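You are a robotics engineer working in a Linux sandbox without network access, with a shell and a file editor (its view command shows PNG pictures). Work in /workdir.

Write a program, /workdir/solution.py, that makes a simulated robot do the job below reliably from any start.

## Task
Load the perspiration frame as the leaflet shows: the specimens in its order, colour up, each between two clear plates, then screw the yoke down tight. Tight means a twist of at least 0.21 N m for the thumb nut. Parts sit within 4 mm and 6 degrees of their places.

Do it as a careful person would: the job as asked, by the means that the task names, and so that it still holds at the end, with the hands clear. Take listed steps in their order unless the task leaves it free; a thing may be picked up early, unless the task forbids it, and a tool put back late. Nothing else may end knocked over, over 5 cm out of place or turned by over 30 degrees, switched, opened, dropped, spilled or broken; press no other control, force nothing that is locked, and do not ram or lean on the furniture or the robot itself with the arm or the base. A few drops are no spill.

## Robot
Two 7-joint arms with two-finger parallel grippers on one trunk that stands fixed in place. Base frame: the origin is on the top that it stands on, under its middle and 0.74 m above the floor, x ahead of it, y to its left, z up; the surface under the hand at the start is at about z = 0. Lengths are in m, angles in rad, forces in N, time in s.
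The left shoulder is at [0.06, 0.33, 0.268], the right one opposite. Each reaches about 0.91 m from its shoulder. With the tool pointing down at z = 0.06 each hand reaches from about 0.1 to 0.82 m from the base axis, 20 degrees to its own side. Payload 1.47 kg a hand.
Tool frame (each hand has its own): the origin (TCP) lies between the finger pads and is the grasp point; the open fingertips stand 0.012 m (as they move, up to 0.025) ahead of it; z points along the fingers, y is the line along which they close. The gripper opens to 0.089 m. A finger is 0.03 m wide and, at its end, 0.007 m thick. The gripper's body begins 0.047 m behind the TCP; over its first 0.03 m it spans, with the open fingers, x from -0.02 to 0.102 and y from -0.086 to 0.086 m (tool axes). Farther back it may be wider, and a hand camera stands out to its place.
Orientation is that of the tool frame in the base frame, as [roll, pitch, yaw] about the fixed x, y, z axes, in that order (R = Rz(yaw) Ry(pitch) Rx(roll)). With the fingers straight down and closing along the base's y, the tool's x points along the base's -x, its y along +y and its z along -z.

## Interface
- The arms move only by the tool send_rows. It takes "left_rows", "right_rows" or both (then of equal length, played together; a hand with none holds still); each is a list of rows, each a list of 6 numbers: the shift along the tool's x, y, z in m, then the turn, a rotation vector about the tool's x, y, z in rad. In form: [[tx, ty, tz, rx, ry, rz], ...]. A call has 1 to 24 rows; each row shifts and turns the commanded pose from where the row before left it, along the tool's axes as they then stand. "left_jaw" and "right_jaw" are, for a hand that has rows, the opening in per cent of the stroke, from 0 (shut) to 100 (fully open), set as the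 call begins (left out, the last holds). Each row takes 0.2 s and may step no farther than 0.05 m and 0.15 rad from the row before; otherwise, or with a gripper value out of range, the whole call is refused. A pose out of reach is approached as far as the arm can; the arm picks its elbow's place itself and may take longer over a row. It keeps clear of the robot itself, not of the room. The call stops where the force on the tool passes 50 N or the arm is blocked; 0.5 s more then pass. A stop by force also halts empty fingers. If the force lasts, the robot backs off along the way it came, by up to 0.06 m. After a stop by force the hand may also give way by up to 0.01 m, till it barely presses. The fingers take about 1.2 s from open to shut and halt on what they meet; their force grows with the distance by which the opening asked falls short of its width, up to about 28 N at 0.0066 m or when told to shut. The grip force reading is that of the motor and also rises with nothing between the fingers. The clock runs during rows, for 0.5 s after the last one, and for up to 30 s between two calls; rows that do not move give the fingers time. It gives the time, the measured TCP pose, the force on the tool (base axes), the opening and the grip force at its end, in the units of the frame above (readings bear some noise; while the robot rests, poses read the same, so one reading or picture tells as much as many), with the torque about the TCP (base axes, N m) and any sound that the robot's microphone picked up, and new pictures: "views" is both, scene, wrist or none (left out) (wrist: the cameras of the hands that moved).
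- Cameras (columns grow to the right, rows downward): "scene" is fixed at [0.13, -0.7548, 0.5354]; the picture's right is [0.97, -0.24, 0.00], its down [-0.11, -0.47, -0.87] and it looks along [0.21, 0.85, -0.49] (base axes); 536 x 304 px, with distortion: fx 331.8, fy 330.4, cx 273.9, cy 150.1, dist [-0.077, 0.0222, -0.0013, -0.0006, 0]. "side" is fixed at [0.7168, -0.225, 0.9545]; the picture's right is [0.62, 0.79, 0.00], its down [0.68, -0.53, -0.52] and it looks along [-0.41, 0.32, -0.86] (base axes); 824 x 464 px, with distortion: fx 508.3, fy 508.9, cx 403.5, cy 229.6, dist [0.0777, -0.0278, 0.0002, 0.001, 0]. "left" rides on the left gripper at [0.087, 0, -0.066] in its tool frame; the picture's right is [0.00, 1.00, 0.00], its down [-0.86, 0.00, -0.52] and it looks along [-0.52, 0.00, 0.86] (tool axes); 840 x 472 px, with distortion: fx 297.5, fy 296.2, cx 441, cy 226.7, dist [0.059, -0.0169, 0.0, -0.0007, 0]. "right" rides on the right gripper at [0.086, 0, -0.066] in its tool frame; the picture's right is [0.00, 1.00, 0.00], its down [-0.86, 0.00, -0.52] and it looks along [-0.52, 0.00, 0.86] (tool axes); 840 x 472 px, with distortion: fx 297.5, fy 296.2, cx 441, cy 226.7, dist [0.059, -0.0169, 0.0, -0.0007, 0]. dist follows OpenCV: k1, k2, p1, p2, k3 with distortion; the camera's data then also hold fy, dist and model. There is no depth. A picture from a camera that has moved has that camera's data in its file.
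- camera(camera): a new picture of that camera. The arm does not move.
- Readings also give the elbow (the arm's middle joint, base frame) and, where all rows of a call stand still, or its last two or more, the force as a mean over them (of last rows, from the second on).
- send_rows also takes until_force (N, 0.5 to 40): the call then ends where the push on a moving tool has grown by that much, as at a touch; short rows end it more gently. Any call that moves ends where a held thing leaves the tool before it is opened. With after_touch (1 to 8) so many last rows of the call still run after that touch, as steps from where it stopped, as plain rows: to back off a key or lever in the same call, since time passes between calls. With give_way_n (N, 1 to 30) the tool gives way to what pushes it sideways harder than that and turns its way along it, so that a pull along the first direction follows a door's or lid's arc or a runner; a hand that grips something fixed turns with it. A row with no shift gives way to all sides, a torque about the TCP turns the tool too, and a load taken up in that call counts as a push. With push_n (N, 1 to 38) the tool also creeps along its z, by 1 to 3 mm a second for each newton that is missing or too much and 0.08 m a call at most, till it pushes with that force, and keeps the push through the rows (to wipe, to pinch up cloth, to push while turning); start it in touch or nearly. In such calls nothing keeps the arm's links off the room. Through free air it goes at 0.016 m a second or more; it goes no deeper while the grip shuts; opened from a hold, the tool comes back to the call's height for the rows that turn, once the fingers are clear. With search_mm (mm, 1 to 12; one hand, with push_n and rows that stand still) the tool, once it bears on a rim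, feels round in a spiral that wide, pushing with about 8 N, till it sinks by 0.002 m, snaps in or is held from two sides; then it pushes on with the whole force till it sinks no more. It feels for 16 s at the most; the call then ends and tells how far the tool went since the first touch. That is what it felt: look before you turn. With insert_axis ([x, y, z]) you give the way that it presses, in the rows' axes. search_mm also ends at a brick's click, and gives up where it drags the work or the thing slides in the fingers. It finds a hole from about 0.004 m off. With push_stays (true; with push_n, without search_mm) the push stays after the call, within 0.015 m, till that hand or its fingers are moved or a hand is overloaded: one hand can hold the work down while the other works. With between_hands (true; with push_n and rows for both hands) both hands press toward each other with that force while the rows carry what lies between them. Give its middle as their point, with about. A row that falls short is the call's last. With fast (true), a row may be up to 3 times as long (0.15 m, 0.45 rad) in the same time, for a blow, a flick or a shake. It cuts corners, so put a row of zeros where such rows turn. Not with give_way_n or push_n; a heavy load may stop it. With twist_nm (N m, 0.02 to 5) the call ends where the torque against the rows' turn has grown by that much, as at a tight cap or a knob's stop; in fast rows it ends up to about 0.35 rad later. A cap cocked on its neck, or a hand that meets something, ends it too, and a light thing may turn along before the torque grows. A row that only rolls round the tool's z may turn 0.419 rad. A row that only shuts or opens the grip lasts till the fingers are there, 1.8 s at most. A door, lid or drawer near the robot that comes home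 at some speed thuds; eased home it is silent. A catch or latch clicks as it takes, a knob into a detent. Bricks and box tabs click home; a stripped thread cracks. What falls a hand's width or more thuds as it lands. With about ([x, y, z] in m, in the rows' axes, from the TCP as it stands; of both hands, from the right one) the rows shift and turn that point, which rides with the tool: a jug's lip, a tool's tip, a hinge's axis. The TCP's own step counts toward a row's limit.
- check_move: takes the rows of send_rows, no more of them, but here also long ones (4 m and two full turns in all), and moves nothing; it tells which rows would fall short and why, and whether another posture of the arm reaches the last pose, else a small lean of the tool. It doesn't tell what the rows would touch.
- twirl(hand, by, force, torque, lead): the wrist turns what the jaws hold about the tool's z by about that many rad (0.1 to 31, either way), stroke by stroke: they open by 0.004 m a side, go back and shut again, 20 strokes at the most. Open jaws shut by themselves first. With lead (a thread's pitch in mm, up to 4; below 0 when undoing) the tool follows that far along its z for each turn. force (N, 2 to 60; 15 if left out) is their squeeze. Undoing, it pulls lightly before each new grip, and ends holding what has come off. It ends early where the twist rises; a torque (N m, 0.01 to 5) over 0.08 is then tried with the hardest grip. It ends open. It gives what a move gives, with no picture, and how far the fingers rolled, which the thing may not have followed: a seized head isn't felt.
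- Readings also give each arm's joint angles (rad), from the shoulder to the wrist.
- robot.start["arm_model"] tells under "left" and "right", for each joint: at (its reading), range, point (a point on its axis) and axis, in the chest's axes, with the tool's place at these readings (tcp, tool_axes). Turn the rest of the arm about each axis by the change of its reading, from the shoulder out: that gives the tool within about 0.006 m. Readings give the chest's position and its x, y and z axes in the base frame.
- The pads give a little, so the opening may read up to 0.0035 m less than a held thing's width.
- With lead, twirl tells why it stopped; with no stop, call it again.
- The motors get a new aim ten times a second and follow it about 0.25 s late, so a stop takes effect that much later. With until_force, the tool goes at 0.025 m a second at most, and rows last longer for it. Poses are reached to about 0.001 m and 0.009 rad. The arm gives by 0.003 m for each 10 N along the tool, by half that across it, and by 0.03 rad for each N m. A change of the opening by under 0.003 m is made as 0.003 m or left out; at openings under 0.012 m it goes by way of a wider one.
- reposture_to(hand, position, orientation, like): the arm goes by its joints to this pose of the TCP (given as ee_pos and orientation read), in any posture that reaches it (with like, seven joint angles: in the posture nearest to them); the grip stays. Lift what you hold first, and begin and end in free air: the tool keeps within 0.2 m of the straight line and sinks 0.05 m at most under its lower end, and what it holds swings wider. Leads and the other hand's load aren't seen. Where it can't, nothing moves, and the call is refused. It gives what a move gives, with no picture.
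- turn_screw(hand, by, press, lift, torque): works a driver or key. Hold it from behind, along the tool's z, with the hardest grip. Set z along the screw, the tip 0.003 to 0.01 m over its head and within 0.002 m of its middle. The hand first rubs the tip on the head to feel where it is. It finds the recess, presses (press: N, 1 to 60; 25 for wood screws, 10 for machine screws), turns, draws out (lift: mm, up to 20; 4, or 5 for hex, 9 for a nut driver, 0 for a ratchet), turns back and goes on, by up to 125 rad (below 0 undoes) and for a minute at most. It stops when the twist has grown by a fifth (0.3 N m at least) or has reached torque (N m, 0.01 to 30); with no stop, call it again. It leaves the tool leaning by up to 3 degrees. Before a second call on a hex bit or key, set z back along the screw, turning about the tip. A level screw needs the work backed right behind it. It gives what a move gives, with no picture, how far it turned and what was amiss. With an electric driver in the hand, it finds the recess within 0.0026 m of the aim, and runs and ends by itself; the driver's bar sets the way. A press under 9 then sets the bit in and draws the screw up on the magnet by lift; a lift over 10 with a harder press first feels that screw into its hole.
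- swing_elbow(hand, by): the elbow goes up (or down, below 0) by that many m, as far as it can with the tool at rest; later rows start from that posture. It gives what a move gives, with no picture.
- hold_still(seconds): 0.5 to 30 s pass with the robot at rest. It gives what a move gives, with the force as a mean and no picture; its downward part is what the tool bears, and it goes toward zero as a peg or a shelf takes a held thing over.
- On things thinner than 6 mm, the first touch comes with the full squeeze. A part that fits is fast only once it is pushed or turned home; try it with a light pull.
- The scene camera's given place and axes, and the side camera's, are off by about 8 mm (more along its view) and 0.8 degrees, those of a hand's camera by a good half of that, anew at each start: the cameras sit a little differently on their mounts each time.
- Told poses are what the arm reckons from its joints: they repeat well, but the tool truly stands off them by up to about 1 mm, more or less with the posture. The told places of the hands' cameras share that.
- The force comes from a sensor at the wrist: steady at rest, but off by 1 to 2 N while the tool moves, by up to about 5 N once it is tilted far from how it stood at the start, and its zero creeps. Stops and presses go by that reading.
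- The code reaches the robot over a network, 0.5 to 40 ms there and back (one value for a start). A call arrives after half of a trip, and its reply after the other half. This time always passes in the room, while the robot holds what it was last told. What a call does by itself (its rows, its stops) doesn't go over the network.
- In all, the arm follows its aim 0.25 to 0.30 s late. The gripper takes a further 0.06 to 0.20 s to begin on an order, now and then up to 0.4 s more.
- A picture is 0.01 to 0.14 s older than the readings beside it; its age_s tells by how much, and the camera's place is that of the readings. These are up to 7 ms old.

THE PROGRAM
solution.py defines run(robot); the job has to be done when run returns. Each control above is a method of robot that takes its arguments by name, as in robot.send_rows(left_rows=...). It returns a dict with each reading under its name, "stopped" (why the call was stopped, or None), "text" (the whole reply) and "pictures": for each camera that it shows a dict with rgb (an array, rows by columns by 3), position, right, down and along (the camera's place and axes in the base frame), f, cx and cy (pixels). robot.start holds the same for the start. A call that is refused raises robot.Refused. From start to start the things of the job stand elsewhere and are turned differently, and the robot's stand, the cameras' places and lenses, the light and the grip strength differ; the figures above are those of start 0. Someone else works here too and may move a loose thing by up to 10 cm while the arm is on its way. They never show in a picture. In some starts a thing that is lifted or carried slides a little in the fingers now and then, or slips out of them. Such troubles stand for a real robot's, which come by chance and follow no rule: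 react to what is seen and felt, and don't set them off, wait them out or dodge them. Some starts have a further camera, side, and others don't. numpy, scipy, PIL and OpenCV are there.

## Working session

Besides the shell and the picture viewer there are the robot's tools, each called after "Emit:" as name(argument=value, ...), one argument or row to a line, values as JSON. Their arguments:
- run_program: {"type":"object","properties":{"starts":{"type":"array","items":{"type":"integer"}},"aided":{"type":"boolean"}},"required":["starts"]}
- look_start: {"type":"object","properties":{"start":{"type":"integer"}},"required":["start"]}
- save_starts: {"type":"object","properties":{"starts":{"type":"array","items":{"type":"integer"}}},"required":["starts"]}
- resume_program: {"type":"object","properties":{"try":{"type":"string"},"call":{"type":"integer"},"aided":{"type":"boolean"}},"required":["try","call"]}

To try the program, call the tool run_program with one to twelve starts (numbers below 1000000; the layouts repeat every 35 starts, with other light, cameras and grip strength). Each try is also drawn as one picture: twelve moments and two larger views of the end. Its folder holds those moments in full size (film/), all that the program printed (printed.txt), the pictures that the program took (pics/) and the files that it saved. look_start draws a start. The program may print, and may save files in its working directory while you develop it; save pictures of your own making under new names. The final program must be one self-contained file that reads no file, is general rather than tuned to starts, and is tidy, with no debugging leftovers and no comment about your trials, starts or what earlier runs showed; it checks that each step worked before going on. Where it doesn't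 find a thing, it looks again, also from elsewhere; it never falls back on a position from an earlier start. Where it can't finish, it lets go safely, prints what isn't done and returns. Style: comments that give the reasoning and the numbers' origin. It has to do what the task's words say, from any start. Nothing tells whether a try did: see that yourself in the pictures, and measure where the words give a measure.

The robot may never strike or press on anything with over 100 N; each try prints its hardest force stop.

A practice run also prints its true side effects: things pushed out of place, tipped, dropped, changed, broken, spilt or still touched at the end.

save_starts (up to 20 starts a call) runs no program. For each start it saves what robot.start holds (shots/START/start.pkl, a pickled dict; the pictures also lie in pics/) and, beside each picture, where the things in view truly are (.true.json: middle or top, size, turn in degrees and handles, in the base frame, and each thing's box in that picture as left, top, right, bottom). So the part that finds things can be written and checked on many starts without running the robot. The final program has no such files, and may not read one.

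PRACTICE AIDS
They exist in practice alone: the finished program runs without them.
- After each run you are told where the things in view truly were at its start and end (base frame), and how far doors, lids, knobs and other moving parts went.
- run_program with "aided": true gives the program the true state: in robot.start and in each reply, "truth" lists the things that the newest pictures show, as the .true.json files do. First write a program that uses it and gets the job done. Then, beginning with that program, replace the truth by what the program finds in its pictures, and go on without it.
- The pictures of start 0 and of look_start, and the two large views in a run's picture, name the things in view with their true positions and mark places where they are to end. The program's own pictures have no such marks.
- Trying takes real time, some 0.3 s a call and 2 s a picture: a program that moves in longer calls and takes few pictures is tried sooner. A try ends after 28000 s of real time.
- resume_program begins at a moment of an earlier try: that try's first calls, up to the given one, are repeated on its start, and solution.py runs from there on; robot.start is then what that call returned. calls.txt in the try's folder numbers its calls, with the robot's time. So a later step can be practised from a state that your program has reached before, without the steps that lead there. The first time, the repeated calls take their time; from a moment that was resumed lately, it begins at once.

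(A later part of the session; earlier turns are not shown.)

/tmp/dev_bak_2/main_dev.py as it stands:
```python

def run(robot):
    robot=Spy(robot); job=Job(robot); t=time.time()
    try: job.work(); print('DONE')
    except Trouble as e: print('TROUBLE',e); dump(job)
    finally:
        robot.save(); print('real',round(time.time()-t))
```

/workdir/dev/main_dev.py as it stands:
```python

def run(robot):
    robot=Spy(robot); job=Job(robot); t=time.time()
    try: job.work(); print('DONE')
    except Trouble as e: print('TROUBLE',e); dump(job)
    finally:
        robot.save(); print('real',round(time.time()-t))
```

```bash
cd /workdir; ls dev tools; cat dev/build.sh; wc -l dev/p*.py dev/hook.py dev/main_dev.py; cat dev/p1_core.py
```

```text
dev:
_resume.py
build.sh
ex1.py
ex2.py
ex3.py
ex4.py
ex5.py
ex6.py
ex7.py
geo.py
geo1.py
geo2.py
geo3.py
hook.py
lib0.py
main_dev.py
offline.py
p1_core.py
p2a_view.py
p2b_find.py
p2c_fit.py
p2d_fallen.py
p3_job.py
r1.py
r2.py
r3.py
r4.py
r5.py
r6.py
r7.py
resume.py
t_bundle.py
t_cal.py
t_eval.py
t_far.py
t_find.py
t_fit.py
t_fit2.py
t_force.py
t_frame.py
t_insp.py
t_leaf.py
t_loc0.py
t_map.py
t_nut.py
t_plan.py
t_prof.py
t_prof2.py
t_show.py
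t_v.py

tools:
allt.pkl
mont.py
overview.py
sumr.py
cd /workdir/dev; cat p1_core.py p2a_view.py p2b_find.py p2c_fit.py p2d_fallen.py p3_job.py hook.py ${1:-main_dev.py} > ../solution.py; python3 -m pyflakes ../solution.py 2>/dev/null; python3 -m py_compile ../solution.py
  583 dev/p1_core.py
   64 dev/p2a_view.py
  233 dev/p2b_find.py
  158 dev/p2c_fit.py
  115 dev/p2d_fallen.py
  611 dev/p3_job.py
   64 dev/hook.py
    7 dev/main_dev.py
 1835 total
"""Load a perspiration frame as its leaflet shows and screw the yoke down.

The hand cameras find the parts and read the leaflet. Each part is pinched across its width,
measured again in the fingers just above the frame, and lowered until it is felt to seat.
Lengths are in m, angles in rad, forces in N; poses are 4 x 4 matrices in the base frame.
"""
import itertools
from dataclasses import dataclass

import cv2
import numpy as np
from scipy.optimize import least_squares
from scipy.spatial.transform import Rotation

# ----------------------------------------------------------------------------------------------
# The kit's dimensions. A part's origin is the middle of its underside, its x runs along it.
# ----------------------------------------------------------------------------------------------
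RACK_TOP = 0.012                       # rails on which plates and specimens wait
STUD_X, STUD_TOP = 0.0625, 0.090       # the two studs; a plate has 1 mm of play at each
PIN_X, PIN_Y, PIN_TOP = 0.040, 0.0325, 0.060     # the four guide pins, with as much play
LEAFLET_WIDTH, LEAFLET_HEIGHT = 0.42, 0.265
LEAFLET_LEAN = np.radians(30)          # backward from its foot edge
WALL = 0.23                            # behind that edge: its 0.19 m stand and the top's rim


@dataclass(frozen=True)
class Kind:
    name: str
    length: float
    width: float
    thickness: float        # up to the face whose outline is seen
    rest: float             # the height of its underside where it waits
    hue: float = None       # in degrees, against the grey top; None for bare metal
    chamfer: float = 0.0007


FRAME = Kind("frame", 0.170, 0.090, 0.014, 0.0)
PLATE = Kind("clear plate", 0.115, 0.058, 0.005, RACK_TOP, 190, 0.0004)
SPECIMENS = [Kind(f"{colour} specimen", 0.100, 0.040, 0.0024, RACK_TOP, angle, 0.0)
             for colour, angle in (("red", 1), ("yellow", 51), ("green", 130), ("blue", 226))]
PRESSURE_PLATE = Kind("pressure plate", 0.115, 0.058, 0.006, RACK_TOP, None, 0.0004)
YOKE = Kind("yoke", 0.158, 0.026, 0.008, 0.0, 207, 0.0004)
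NUT = Kind("thumb nut", 0.030, 0.030, 0.016, 0.0, 48)
KIT = {FRAME: 1, PLATE: 5, **dict.fromkeys(SPECIMENS, 1), PRESSURE_PLATE: 1, YOKE: 1, NUT: 2}
BOSS_X, BOSS_TOP = 0.033, 0.022        # the pressure plate's two black spring bosses
NUT_BORE, YOKE_BORE = 0.0085, 0.010
PITCH, LEAD_IN = 0.00125, 0.004        # M8; a nut sinks that far before its thread bears
NUT_HUB = 0.005                        # the height of the boss under a nut's knurled head

# The robot's figures, from its data sheet.
STROKE = 0.0889
ROW_STEP, ROW_TURN, MAX_ROWS = 0.045, 0.135, 24     # a tenth under the limits of a row
STILL = [0.0] * 6
TRAVEL_Z = 0.14                        # fingertips and load then pass 25 mm over the studs


class Trouble(Exception):
    """A step that could not be done."""


class NoWay(Trouble):
    """An arm can't get to a pose."""


class Dropped(Trouble):
    """The fingers have lost their part."""


# ----------------------------------------------------------------------------------------------
# Poses
# ----------------------------------------------------------------------------------------------
def rotation(vector):
    return cv2.Rodrigues(np.asarray(vector, float))[0]


def rotation_vector(matrix):
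    return Rotation.from_matrix(matrix).as_rotvec()


def make_pose(position=(0, 0, 0), matrix=None):
    pose = np.eye(4)
    pose[:3, 3] = position
    if matrix is not None:
        pose[:3, :3] = matrix
    return pose


def flat_pose(x, y, z, yaw):
    return make_pose((x, y, z), rotation((0, 0, yaw)))


def nudge(change):
    """The pose of a small shift (first three numbers) and turn (last three)."""
    return make_pose(change[:3], rotation(change[3:6]))


def inverse(pose):
    return make_pose(-pose[:3, :3].T @ pose[:3, 3], pose[:3, :3].T)


def apply(pose, points):
    return np.asarray(points) @ pose[:3, :3].T + pose[:3, 3]


def shifted(pose, x=0.0, y=0.0, z=0.0):
    return make_pose(pose[:3, 3] + (x, y, z), pose[:3, :3])


def at_height(pose, z):
    return shifted(pose, z=z - pose[2, 3])


def heading(pose):
    """The yaw of a part, or of a hand (the way its camera faces), read from the y axis."""
    return np.arctan2(-pose[0, 1], pose[1, 1])


def wrap(angle):
    return (angle + np.pi) % (2 * np.pi) - np.pi


FINGERS_DOWN = make_pose(matrix=np.diag([-1.0, 1.0, -1.0]))


def hand_pose(x, y, z, yaw, lean=0.0):
    """Fingers down, the camera facing along yaw; a lean swings the fingertips that way."""
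    return flat_pose(x, y, z, yaw) @ nudge((0, 0, 0, 0, -lean, 0)) @ FINGERS_DOWN


def between(start, end, step, turn):
    """Poses at even steps along the straight way from start (left out) to end."""
    shift = end[:3, 3] - start[:3, 3]
    swing = rotation_vector(start[:3, :3].T @ end[:3, :3])
    count = max(1, int(np.ceil(max(np.linalg.norm(shift) / step, np.linalg.norm(swing) / turn))))
    return [make_pose(start[:3, 3] + shift * k, start[:3, :3] @ rotation(swing * k))
            for k in np.arange(1, count + 1) / count]


def subdivide(start, poses, step, turn):
    return [p for a, b in zip([start] + poses, poses) for p in between(a, b, step, turn)]


def as_rows(start, poses):
    steps = [inverse(a) @ b for a, b in zip([start] + poses, poses)]
    return [s[:3, 3].tolist() + rotation_vector(s[:3, :3]).tolist() for s in steps]


def fingertip(gap):
    """How far the fingertips stand ahead of the TCP. They ride on 55 mm links, which gives
    the data sheet's 12 mm when open and its 25 mm at the most."""
    across = 0.0355 - (STROKE - gap) / 2
    return np.sqrt(0.055 ** 2 - across ** 2) - 0.030


def hand_balls(tool, gap, load=None):
    """Balls (x, y, z, radius) that cover the hand with its camera, and the ends of a load."""
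    balls = [(0, 0, -0.11, 0.05), (0, 0, -0.07, 0.035), (0.087, 0, -0.074, 0.024),
             (0.062, 0, -0.105, 0.022), (-0.052, 0, -0.09, 0.025)]
    for side in (1, -1):
        balls += [(0, side * (gap / 2 + 0.006), 0.004, 0.017),
                  (0, side * (gap / 2 + 0.014), -0.03, 0.022),
                  (0, side * (gap / 2 + 0.016), -0.06, 0.026)]
        if load:
            balls.append((side * (load.length - load.width) / 2, 0, 0.02, load.width / 2))
    balls = np.array(balls)
    return np.c_[apply(tool, balls[:, :3]), balls[:, 3]]


# ----------------------------------------------------------------------------------------------
# One arm: its readings, its kinematics and its plain moves
# ----------------------------------------------------------------------------------------------
class Arm:
    def __init__(self, robot, readings, side):
        self.robot, self.readings, self.side = robot, readings, side
        self.outward = 1 if side == "left" else -1
        model = robot.start["arm_model"][side]
        chest = make_pose(robot.start["chest position"], np.array(robot.start["chest axes"]).T)
        self.points = apply(chest, model["point"])
        self.axes = np.array(model["axis"]) @ chest[:3, :3].T
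        self.axes /= np.linalg.norm(self.axes, axis=1, keepdims=True)
        self.zero = np.array(model["at"])
        self.tool = chest @ make_pose(model["tcp"], np.array(model["tool_axes"]).T)
        self.low, self.high = np.array(model["range"]).T
        self.shoulder = self.points[0]
        picture = robot.start["pictures"][side]
        axes = np.array([picture[name] for name in ("right", "down", "along")]).T
        camera = make_pose(picture["position"], Rotation.from_matrix(axes).as_matrix())
        self.mount = inverse(self.pose) @ camera     # as told; calibrating corrects it
        self.calibrated = False
        self.cast = np.zeros(3)                      # the camera's tint on the grey top
        self.shade = None                            # and how bright that is to it
        self.load = None                             # the kind of part in the fingers
        self.target = self.pose                      # where the next rows will start from

    @property
    def pose(self):
        turn = Rotation.from_euler("xyz", self.readings[self.side + "_orientation"])
        return make_pose(self.readings[self.side + "_ee_pos"], turn.as_matrix())

    @property
    def joints(self):
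        return np.array(self.readings[self.side + "_joint angles"])

    @property
    def gap(self):
        return self.readings[self.side + "_finger_gap"]

    @property
    def force(self):
        return np.array(self.readings[self.side + "_ft_force"])

    @property
    def torque(self):
        return np.array(self.readings[self.side + "_torque"])

    def polar(self, point):
        """Distance and bearing of a point from the shoulder's upright axis."""
        x, y = point[:2] - self.shoulder[:2]
        return np.hypot(x, y), np.arctan2(y, x)

    def around(self, radius, bearing):
        return self.shoulder[:2] + radius * np.array([np.cos(bearing), np.sin(bearing)])

    def forward(self, joints):
        """The joints' points and axes, and the tool's pose, at these joint angles."""
        turn, shift = np.eye(3), np.zeros(3)
        points, axes = np.empty((7, 3)), np.empty((7, 3))
        for i, angle in enumerate(joints - self.zero):
            points[i], axes[i] = turn @ self.points[i] + shift, turn @ self.axes[i]
            turn = turn @ rotation(self.axes[i] * angle)
            shift = points[i] - turn @ self.points[i]
        return points, axes, make_pose(shift, turn) @ self.tool

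    def solve(self, pose, joints, rounds=12, locked=None):
        """Joint angles near the given ones that reach the pose (damped least squares), or None.
        A joint may be locked; if none is, one that comes to the end of its range stays there."""
        joints, free = np.array(joints, float), np.arange(7) != locked
        for _ in range(rounds):
            points, axes, tool = self.forward(joints)
            miss = np.r_[pose[:3, 3] - tool[:3, 3],
                         0.3 * rotation_vector(pose[:3, :3] @ tool[:3, :3].T)]
            if np.linalg.norm(miss) < 0.001:
                return joints
            jacobian = np.vstack([np.cross(axes, tool[:3, 3] - points).T, 0.3 * axes.T]) * free
            step = jacobian.T @ np.linalg.solve(jacobian @ jacobian.T + 1e-4 * np.eye(6), miss)
            joints += step / max(1.0, np.abs(step).max() / 0.4)
            if locked is None:
                free &= (self.low < joints) & (joints < self.high)
                joints = joints.clip(self.low, self.high)
        return None

    def follow(self, joints, poses):
        """The postures that the arm takes along a string of poses, or None."""
        postures = []
        for pose in subdivide(self.forward(joints)[2], poses, 0.04, 0.3):
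            joints = self.solve(pose, joints)
            if joints is None:
                return None
            postures.append(joints)
        return postures

    def slack(self, joints):
        """How far the joint nearest to an end of its range is from it."""
        return min((joints - self.low).min(), (self.high - joints).min())

    def postures(self, pose):
        """Postures that reach a pose, told apart by the forearm's roll: the wrist plain, with
        the elbow upright or swung to either side, or the wrist turned over, which lets the
        hand come close to its own column."""
        radius, bearing = self.polar(pose[:3, 3])
        stretch = np.interp(radius, (0.2, 0.7), (0.0, 1.0))
        found = []
        for roll in (0.0, 0.4, -0.4, 0.9, -0.9, 2.6, -2.6, 2.3, -2.3):
            over = abs(roll) > 2
            for swing in (1.3, -1.3) if over else (roll,):
                lean = 0.4 * np.sign(swing * roll) if over else 1.8 * stretch - 0.6
                seed = np.array([-self.outward * bearing - swing * (1 if over else 0.5), lean,
                                 swing, 2.8 - 2.2 * stretch, roll, -0.7 if over else 0.9, 0.0])
                points, axes, tool = self.forward(seed)
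                seed[6] = wrap(heading(pose) - heading(tool)) * np.sign(axes[6, 2])
                joints = self.solve(pose, seed, rounds=30, locked=4)
                if joints is None:
                    continue
                joints[[0, 2, 6]] = wrap(joints[[0, 2, 6]])
                if self.slack(joints) > 0.05 and all(np.abs(joints - f).max() > 0.1 for f in found):
                    found.append(joints)
        return found

    def through(self, poses):
        """Strings of postures along the poses, spreading from the one nearest to the column,
        where the choice is narrowest."""
        first = int(np.argmin([self.polar(p[:3, 3])[0] + 0.1 * p[2, 3] for p in poses]))
        for joints in self.postures(poses[first]):
            back, on = self.follow(joints, poses[first::-1]), self.follow(joints, poses[first:])
            if back and on:
                yield back[::-1] + on

    def balls(self, joints, gap):
        """Balls that cover the links, and those that cover the hand."""
        points, axes, tool = self.forward(joints)
        elbow, wrist, flange = points[3], points[4], points[6]
        forearm = wrist - 0.26 * axes[4] * np.sign(axes[4] @ (wrist - elbow))
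        chain = [((self.shoulder + points[2]) / 2, 0.07), (points[2], 0.07), (elbow, 0.085),
                 (forearm, 0.06), ((2 * forearm + wrist) / 3, 0.055),
                 ((forearm + 2 * wrist) / 3, 0.055), (wrist, 0.07),
                 (flange - 0.08 * tool[:3, 2], 0.05), (flange, 0.045)]
        return np.array([np.r_[p, r] for p, r in chain]), hand_balls(tool, gap, self.load)

    def call(self, control, **arguments):
        """Give an order, keep its readings and return why it stopped, if it did."""
        reply = getattr(self.robot, control)(**arguments)
        self.readings.update(reply)
        if reply["stopped"] or control != "send_rows" or "push_n" in arguments:
            self.target = self.pose
        if self.load and "left the tool" in (reply["stopped"] or ""):
            raise Dropped(f"the {self.load.name} has slipped out of the fingers")
        return reply["stopped"]

    def send(self, rows, gap=None, **options):
        if gap is not None:
            options[self.side + "_jaw"] = float(np.clip(100 * gap / STROKE, 0, 100))
        for first in range(0, len(rows), MAX_ROWS):
            options[self.side + "_rows"] = rows[first:first + MAX_ROWS]
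            stopped = self.call("send_rows", **options)
            if stopped:
                return stopped
        return None

    def move(self, poses, step=ROW_STEP, **options):
        """Go straight from pose to pose. The arm follows 0.3 s late and pictures are up to
        0.14 s old, so two still rows end the move."""
        start = self.target
        rows = as_rows(start, subdivide(start, poses, step, ROW_TURN))
        stopped = self.send(rows + [STILL] * 2, **options)
        if not stopped:
            # Rows go on from the commanded pose, round which the joints stick by half a
            # millimetre. Over short moves the readings are averaged to know that pose.
            miss = inverse(poses[-1]) @ self.pose
            miss = np.r_[miss[:3, 3], rotation_vector(miss[:3, :3])]
            way = np.linalg.norm(self.pose[:3, 3] - start[:3, 3]) + 10 * np.linalg.norm(miss[:3])
            self.target = poses[-1] @ nudge(min(1, 0.15 + way / 0.04) * miss)
        return stopped

    def feel_down(self, goal, step, up=(0, 0, 1)):
        """Go down to a pose, or until something is touched; returns whether it was. The force
        reads up to 2 N off in motion, so a touch counts when a second try gets no farther."""
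        height = lambda: (self.pose - goal)[:3, 3] @ up
        for _ in range(5):
            before = height()
            line = [shifted(goal, *np.multiply(up, max(before - 0.0005, 0))), goal]
            if not self.move(line, step=step, until_force=3.5):
                return False
            if height() > before - 0.0006:
                break
        return True

    def set_gap(self, gap):
        return self.send([STILL], gap=gap)

    def holds(self, kind):
        """The pads give a little, so the opening may read 3.5 mm under a part's width."""
        return -0.0045 < self.gap - kind.width < 0.002

    def twirl(self, angle, torque):
        """Screw on what is between the fingers. Returns whether the twist rose to torque."""
        stopped = self.call("twirl", hand=self.side, by=float(angle), lead=1000 * PITCH,
                            torque=torque)
        return "torque asked" in (stopped or "")

    def swing_to(self, joints):
        """Go to a posture by the joints."""
        pose = self.forward(joints)[2]
        angles = Rotation.from_matrix(pose[:3, :3]).as_euler("xyz")
        stopped = self.call("reposture_to", hand=self.side, position=pose[:3, 3].tolist(),
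                            orientation=angles.tolist(), like=joints.tolist())
        if stopped:
            raise Trouble(stopped)

    def accepts(self, poses):
        """Whether the robot's own check finds the whole way in reach and clear of itself."""
        rows = as_rows(self.pose, poses)
        reply = self.robot.check_move(**{self.side + "_rows": rows})
        return "fall short" not in reply["text"]


# ----------------------------------------------------------------------------------------------
# Finding ways that keep clear of the room
# ----------------------------------------------------------------------------------------------
def rod_clearance(balls, start, end, radius):
    start, along = np.asarray(start, float), np.subtract(end, start)
    share = np.clip((balls[:, :3] - start) @ along / (along @ along), 0, 1)
    distance = np.linalg.norm(balls[:, :3] - start - share[:, None] * along, axis=1)
    return (distance - balls[:, 3] - radius).min()


class Pilot:
    """Plans the arms' ways. The robot keeps clear of itself, but knows nothing of the room."""

    def __init__(self, robot):
        self.robot = robot
        readings = dict(robot.start)
        self.arms = [Arm(robot, readings, side) for side in ("left", "right")]
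        self.leaflet = None     # origin in the middle of its foot edge, x pointing behind it
        self.wall = None        # its distance from that edge

    def set_room(self, leaflet):
        """The wall can't be nearer to a shoulder than the 0.13 m that its arm takes up."""
        self.leaflet = leaflet
        shoulders = apply(inverse(leaflet), [arm.shoulder for arm in self.arms])
        self.wall = max(WALL, shoulders[:, 0].max() + 0.13)

    def other(self, arm):
        return self.arms[arm is self.arms[0]]

    def room_clearance(self, links, hand):
        """The least distance of the arm from the top, the leaflet and the wall behind that."""
        least = (links[:, 2] - links[:, 3]).min()
        if self.leaflet is not None:
            balls = np.vstack([links, hand])
            x, y, z = apply(inverse(self.leaflet), balls[:, :3]).T
            before = z * np.sin(LEAFLET_LEAN) - x * np.cos(LEAFLET_LEAN)
            outside = np.maximum.reduce([before, z - LEAFLET_HEIGHT, -x])
            beside = np.abs(y) - LEAFLET_WIDTH / 2
            wedge = np.hypot(np.maximum(outside, 0), np.maximum(beside, 0))
            least = min(least, (wedge - balls[:, 3]).min(), (self.wall - x - balls[:, 3]).min())
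        return least

    def own_clearance(self, arm, links, hand, other):
        """A rough measure of the room that the robot's own check will find: from the arm's
        column, the mast between the arms, and the other arm with its column."""
        column = rod_clearance(hand, np.r_[arm.shoulder[:2], 0], arm.shoulder, 0.066)
        folded = np.linalg.norm(links[6, :3] - arm.shoulder) - 0.138
        balls = np.vstack([links, hand])
        mast = rod_clearance(balls, (0, 0, 0), (-0.1, 0, 0.9), 0.05)
        shoulder = self.other(arm).shoulder
        apart = np.linalg.norm(balls[:, None, :3] - other[:, :3], axis=2) - other[:, 3]
        return min(column, folded, mast, (apart.min(1) - balls[:, 3]).min() - 0.01,
                   rod_clearance(balls, np.r_[shoulder[:2], 0], shoulder, 0.07))

    def judge(self, arm, postures, gap, alone=False):
        """What it costs to go through these postures; infinite if they won't do."""
        if postures is None:
            return np.inf
        slack = min(arm.slack(q) for q in postures)
        room = own = np.inf
        other = np.vstack(self.other(arm).balls(self.other(arm).joints, STROKE))
        other = other[:1] if alone else other
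        for joints in postures:
            links, hand = arm.balls(joints, gap)
            room = min(room, self.room_clearance(links, hand))
            own = min(own, self.own_clearance(arm, links, hand, other))
        if room < 0.002 or own < -0.02:
            return np.inf
        travel = np.abs(np.diff(postures, axis=0)).sum()
        return (0.1 * travel + 4 * max(0, 0.4 - slack) + 3 * (slack < 0.02) + 60 * max(0, 0.025 - room)
                + 100 * max(0, 0.01 - own))

    def routes(self, arm, goal):
        """Ways to a goal: low or over the leaflet, straight or round the shoulder, and with
        the wrist turning either way."""
        start = arm.pose
        turn = wrap(heading(goal) - heading(start))
        (r0, a0), (r1, a1) = arm.polar(start[:3, 3]), arm.polar(goal[:3, 3])
        upright = [rotation((0, 0, -heading(p))) @ p[:3, :3] for p in (start, goal)]
        tilt = rotation_vector(upright[0].T @ upright[1])
        for floor in (TRAVEL_Z, 0.22, 0.34):
            z0, z1 = max(floor, start[2, 3]), max(floor, goal[2, 3])
            for swing, bent in itertools.product((turn, turn - np.copysign(2 * np.pi, turn)),
                                                 (False, True)):
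                route = [at_height(start, z0)]
                for k in np.arange(1, 7) / 6:
                    place = start[:2, 3] + k * (goal[:2, 3] - start[:2, 3])
                    if bent:
                        radius = max(r0 + k * (r1 - r0), 0.24 if k < 1 else 0)
                        place = arm.around(radius, a0 + k * (a1 - a0))
                    matrix = (rotation((0, 0, heading(start) + k * swing)) @ upright[0]
                              @ rotation(k * tilt))
                    route.append(make_pose(np.r_[place, z0 + k * (z1 - z0)], matrix))
                yield floor, route + [goal]

    def by_rows(self, arm, options, gap):
        """Reach the first pose of the best option without a change of posture."""
        ranked = []
        for index, poses in enumerate(options):
            lowest = np.inf
            for floor, route in self.routes(arm, poses[0]):
                if floor > lowest:
                    break
                cost = self.judge(arm, arm.follow(arm.joints, route + poses[1:]), gap)
                if cost < np.inf:
                    ranked.append((cost + 0.05 * index, index, route))
                if cost < 1.5:
                    lowest = floor
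        for _, index, route in sorted(ranked, key=lambda entry: entry[0])[:6]:
            if arm.accepts(route + options[index][1:]):
                return index, route
        return None, None

    def stages(self, arm, pose):
        """Free places near the arm's column, where it can change its posture."""
        bearing = arm.polar(pose[:3, 3])[1]
        for aside in (0.0, 0.5, -0.5, 1.0, -1.0):
            place = arm.around(0.27, bearing + aside)
            yield hand_pose(*place, 0.23, heading(pose) + aside)

    def new_postures(self, arm, options, gap):
        """Postures at a stage from which an option can be done, the best first."""
        ranked = []
        for index, poses in enumerate(options):
            lift = at_height(poses[0], max(poses[0][2, 3], TRAVEL_Z))
            for postures in arm.through(poses):
                work = self.judge(arm, postures, gap) + 0.05 * index
                for number, stage in enumerate(self.stages(arm, poses[0]) if work < np.inf else []):
                    back = arm.follow(postures[0], [lift, stage])
                    cost = self.judge(arm, back, gap)
                    if cost < np.inf:
                        cost += work + 0.3 * number + 0.15 * np.abs(back[-1] - arm.joints)[:6].sum()
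                        ranked.append((cost, stage, back[-1]))
                        break
        distinct_ones = []
        for _, stage, joints in sorted(ranked, key=lambda entry: entry[0]):
            if all(np.abs(joints - other).max() > 0.5 for _, other in distinct_ones):
                distinct_ones.append((stage, joints))
        return distinct_ones

    def in_reach(self, arm, options, gap):
        """Whether some posture does one of the options, wherever the other arm is now."""
        return any(self.judge(arm, postures, gap, alone=True) < np.inf
                   for poses in options for postures in arm.through(poses))

    def change_posture(self, arm, stage, joints, gap):
        """Swing by the joints to a posture at a stage, from a stage, if that is clear."""
        near = [[s] for s in self.stages(arm, make_pose(stage[:3, 3], arm.pose[:3, :3]))]
        _, route = self.by_rows(arm, near[:3], gap)
        if route is None:
            route = [at_height(arm.pose, max(arm.pose[2, 3], 0.23))]
        self.run(arm, route)
        swing = np.linspace(arm.joints, joints, 12)
        if min(self.room_clearance(*arm.balls(q, gap)) for q in swing) < 0.01:
            return False
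        try:
            arm.swing_to(joints)
        except self.robot.Refused:
            return False
        return True

    @staticmethod
    def run(arm, route, **options):
        stopped = arm.move(route, **options)
        if stopped:
            raise Trouble(stopped)

    def go(self, arm, options, gap=None):
        """Bring the hand to the first pose of one of the options (each a list of poses), such
        that the rest can follow in straight lines. Returns which option it took."""
        width = arm.gap if gap is None else gap
        index, route = self.by_rows(arm, options, width)
        if route is None:
            for stage, joints in self.new_postures(arm, options, width)[:5]:
                log('  reposture', arm.side, joints)  #DBG
                if self.change_posture(arm, stage, joints, width):
                    index, route = self.by_rows(arm, options, width)
                    if route is not None:
                        break
        if route is None:
            raise NoWay(f"the {arm.side} hand finds no way there")
        self.run(arm, route, gap=gap)
        return index

    def park(self, arm):
        """Take an arm off to its own side or, where a wall is there, up along the wall."""
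        radius, bearing = arm.polar(arm.pose[:3, 3])
        facing = heading(arm.pose) - bearing
        for far, aside, z in ((0.38, 1.1, 0.24), (0.36, 0.9, 0.24), (0.42, 0.0, 0.46)):
            place = arm.around(far, arm.outward * aside)
            if np.linalg.norm(arm.pose[:3, 3] - np.r_[place, z]) < 0.02:
                return
            options = [[hand_pose(*place, z, facing + arm.outward * aside + turn)]
                       for turn in (0, 0.8, -0.8, 1.6, -1.6)]
            _, route = self.by_rows(arm, options, arm.gap)
            if route is not None:
                self.run(arm, route)
                return
```

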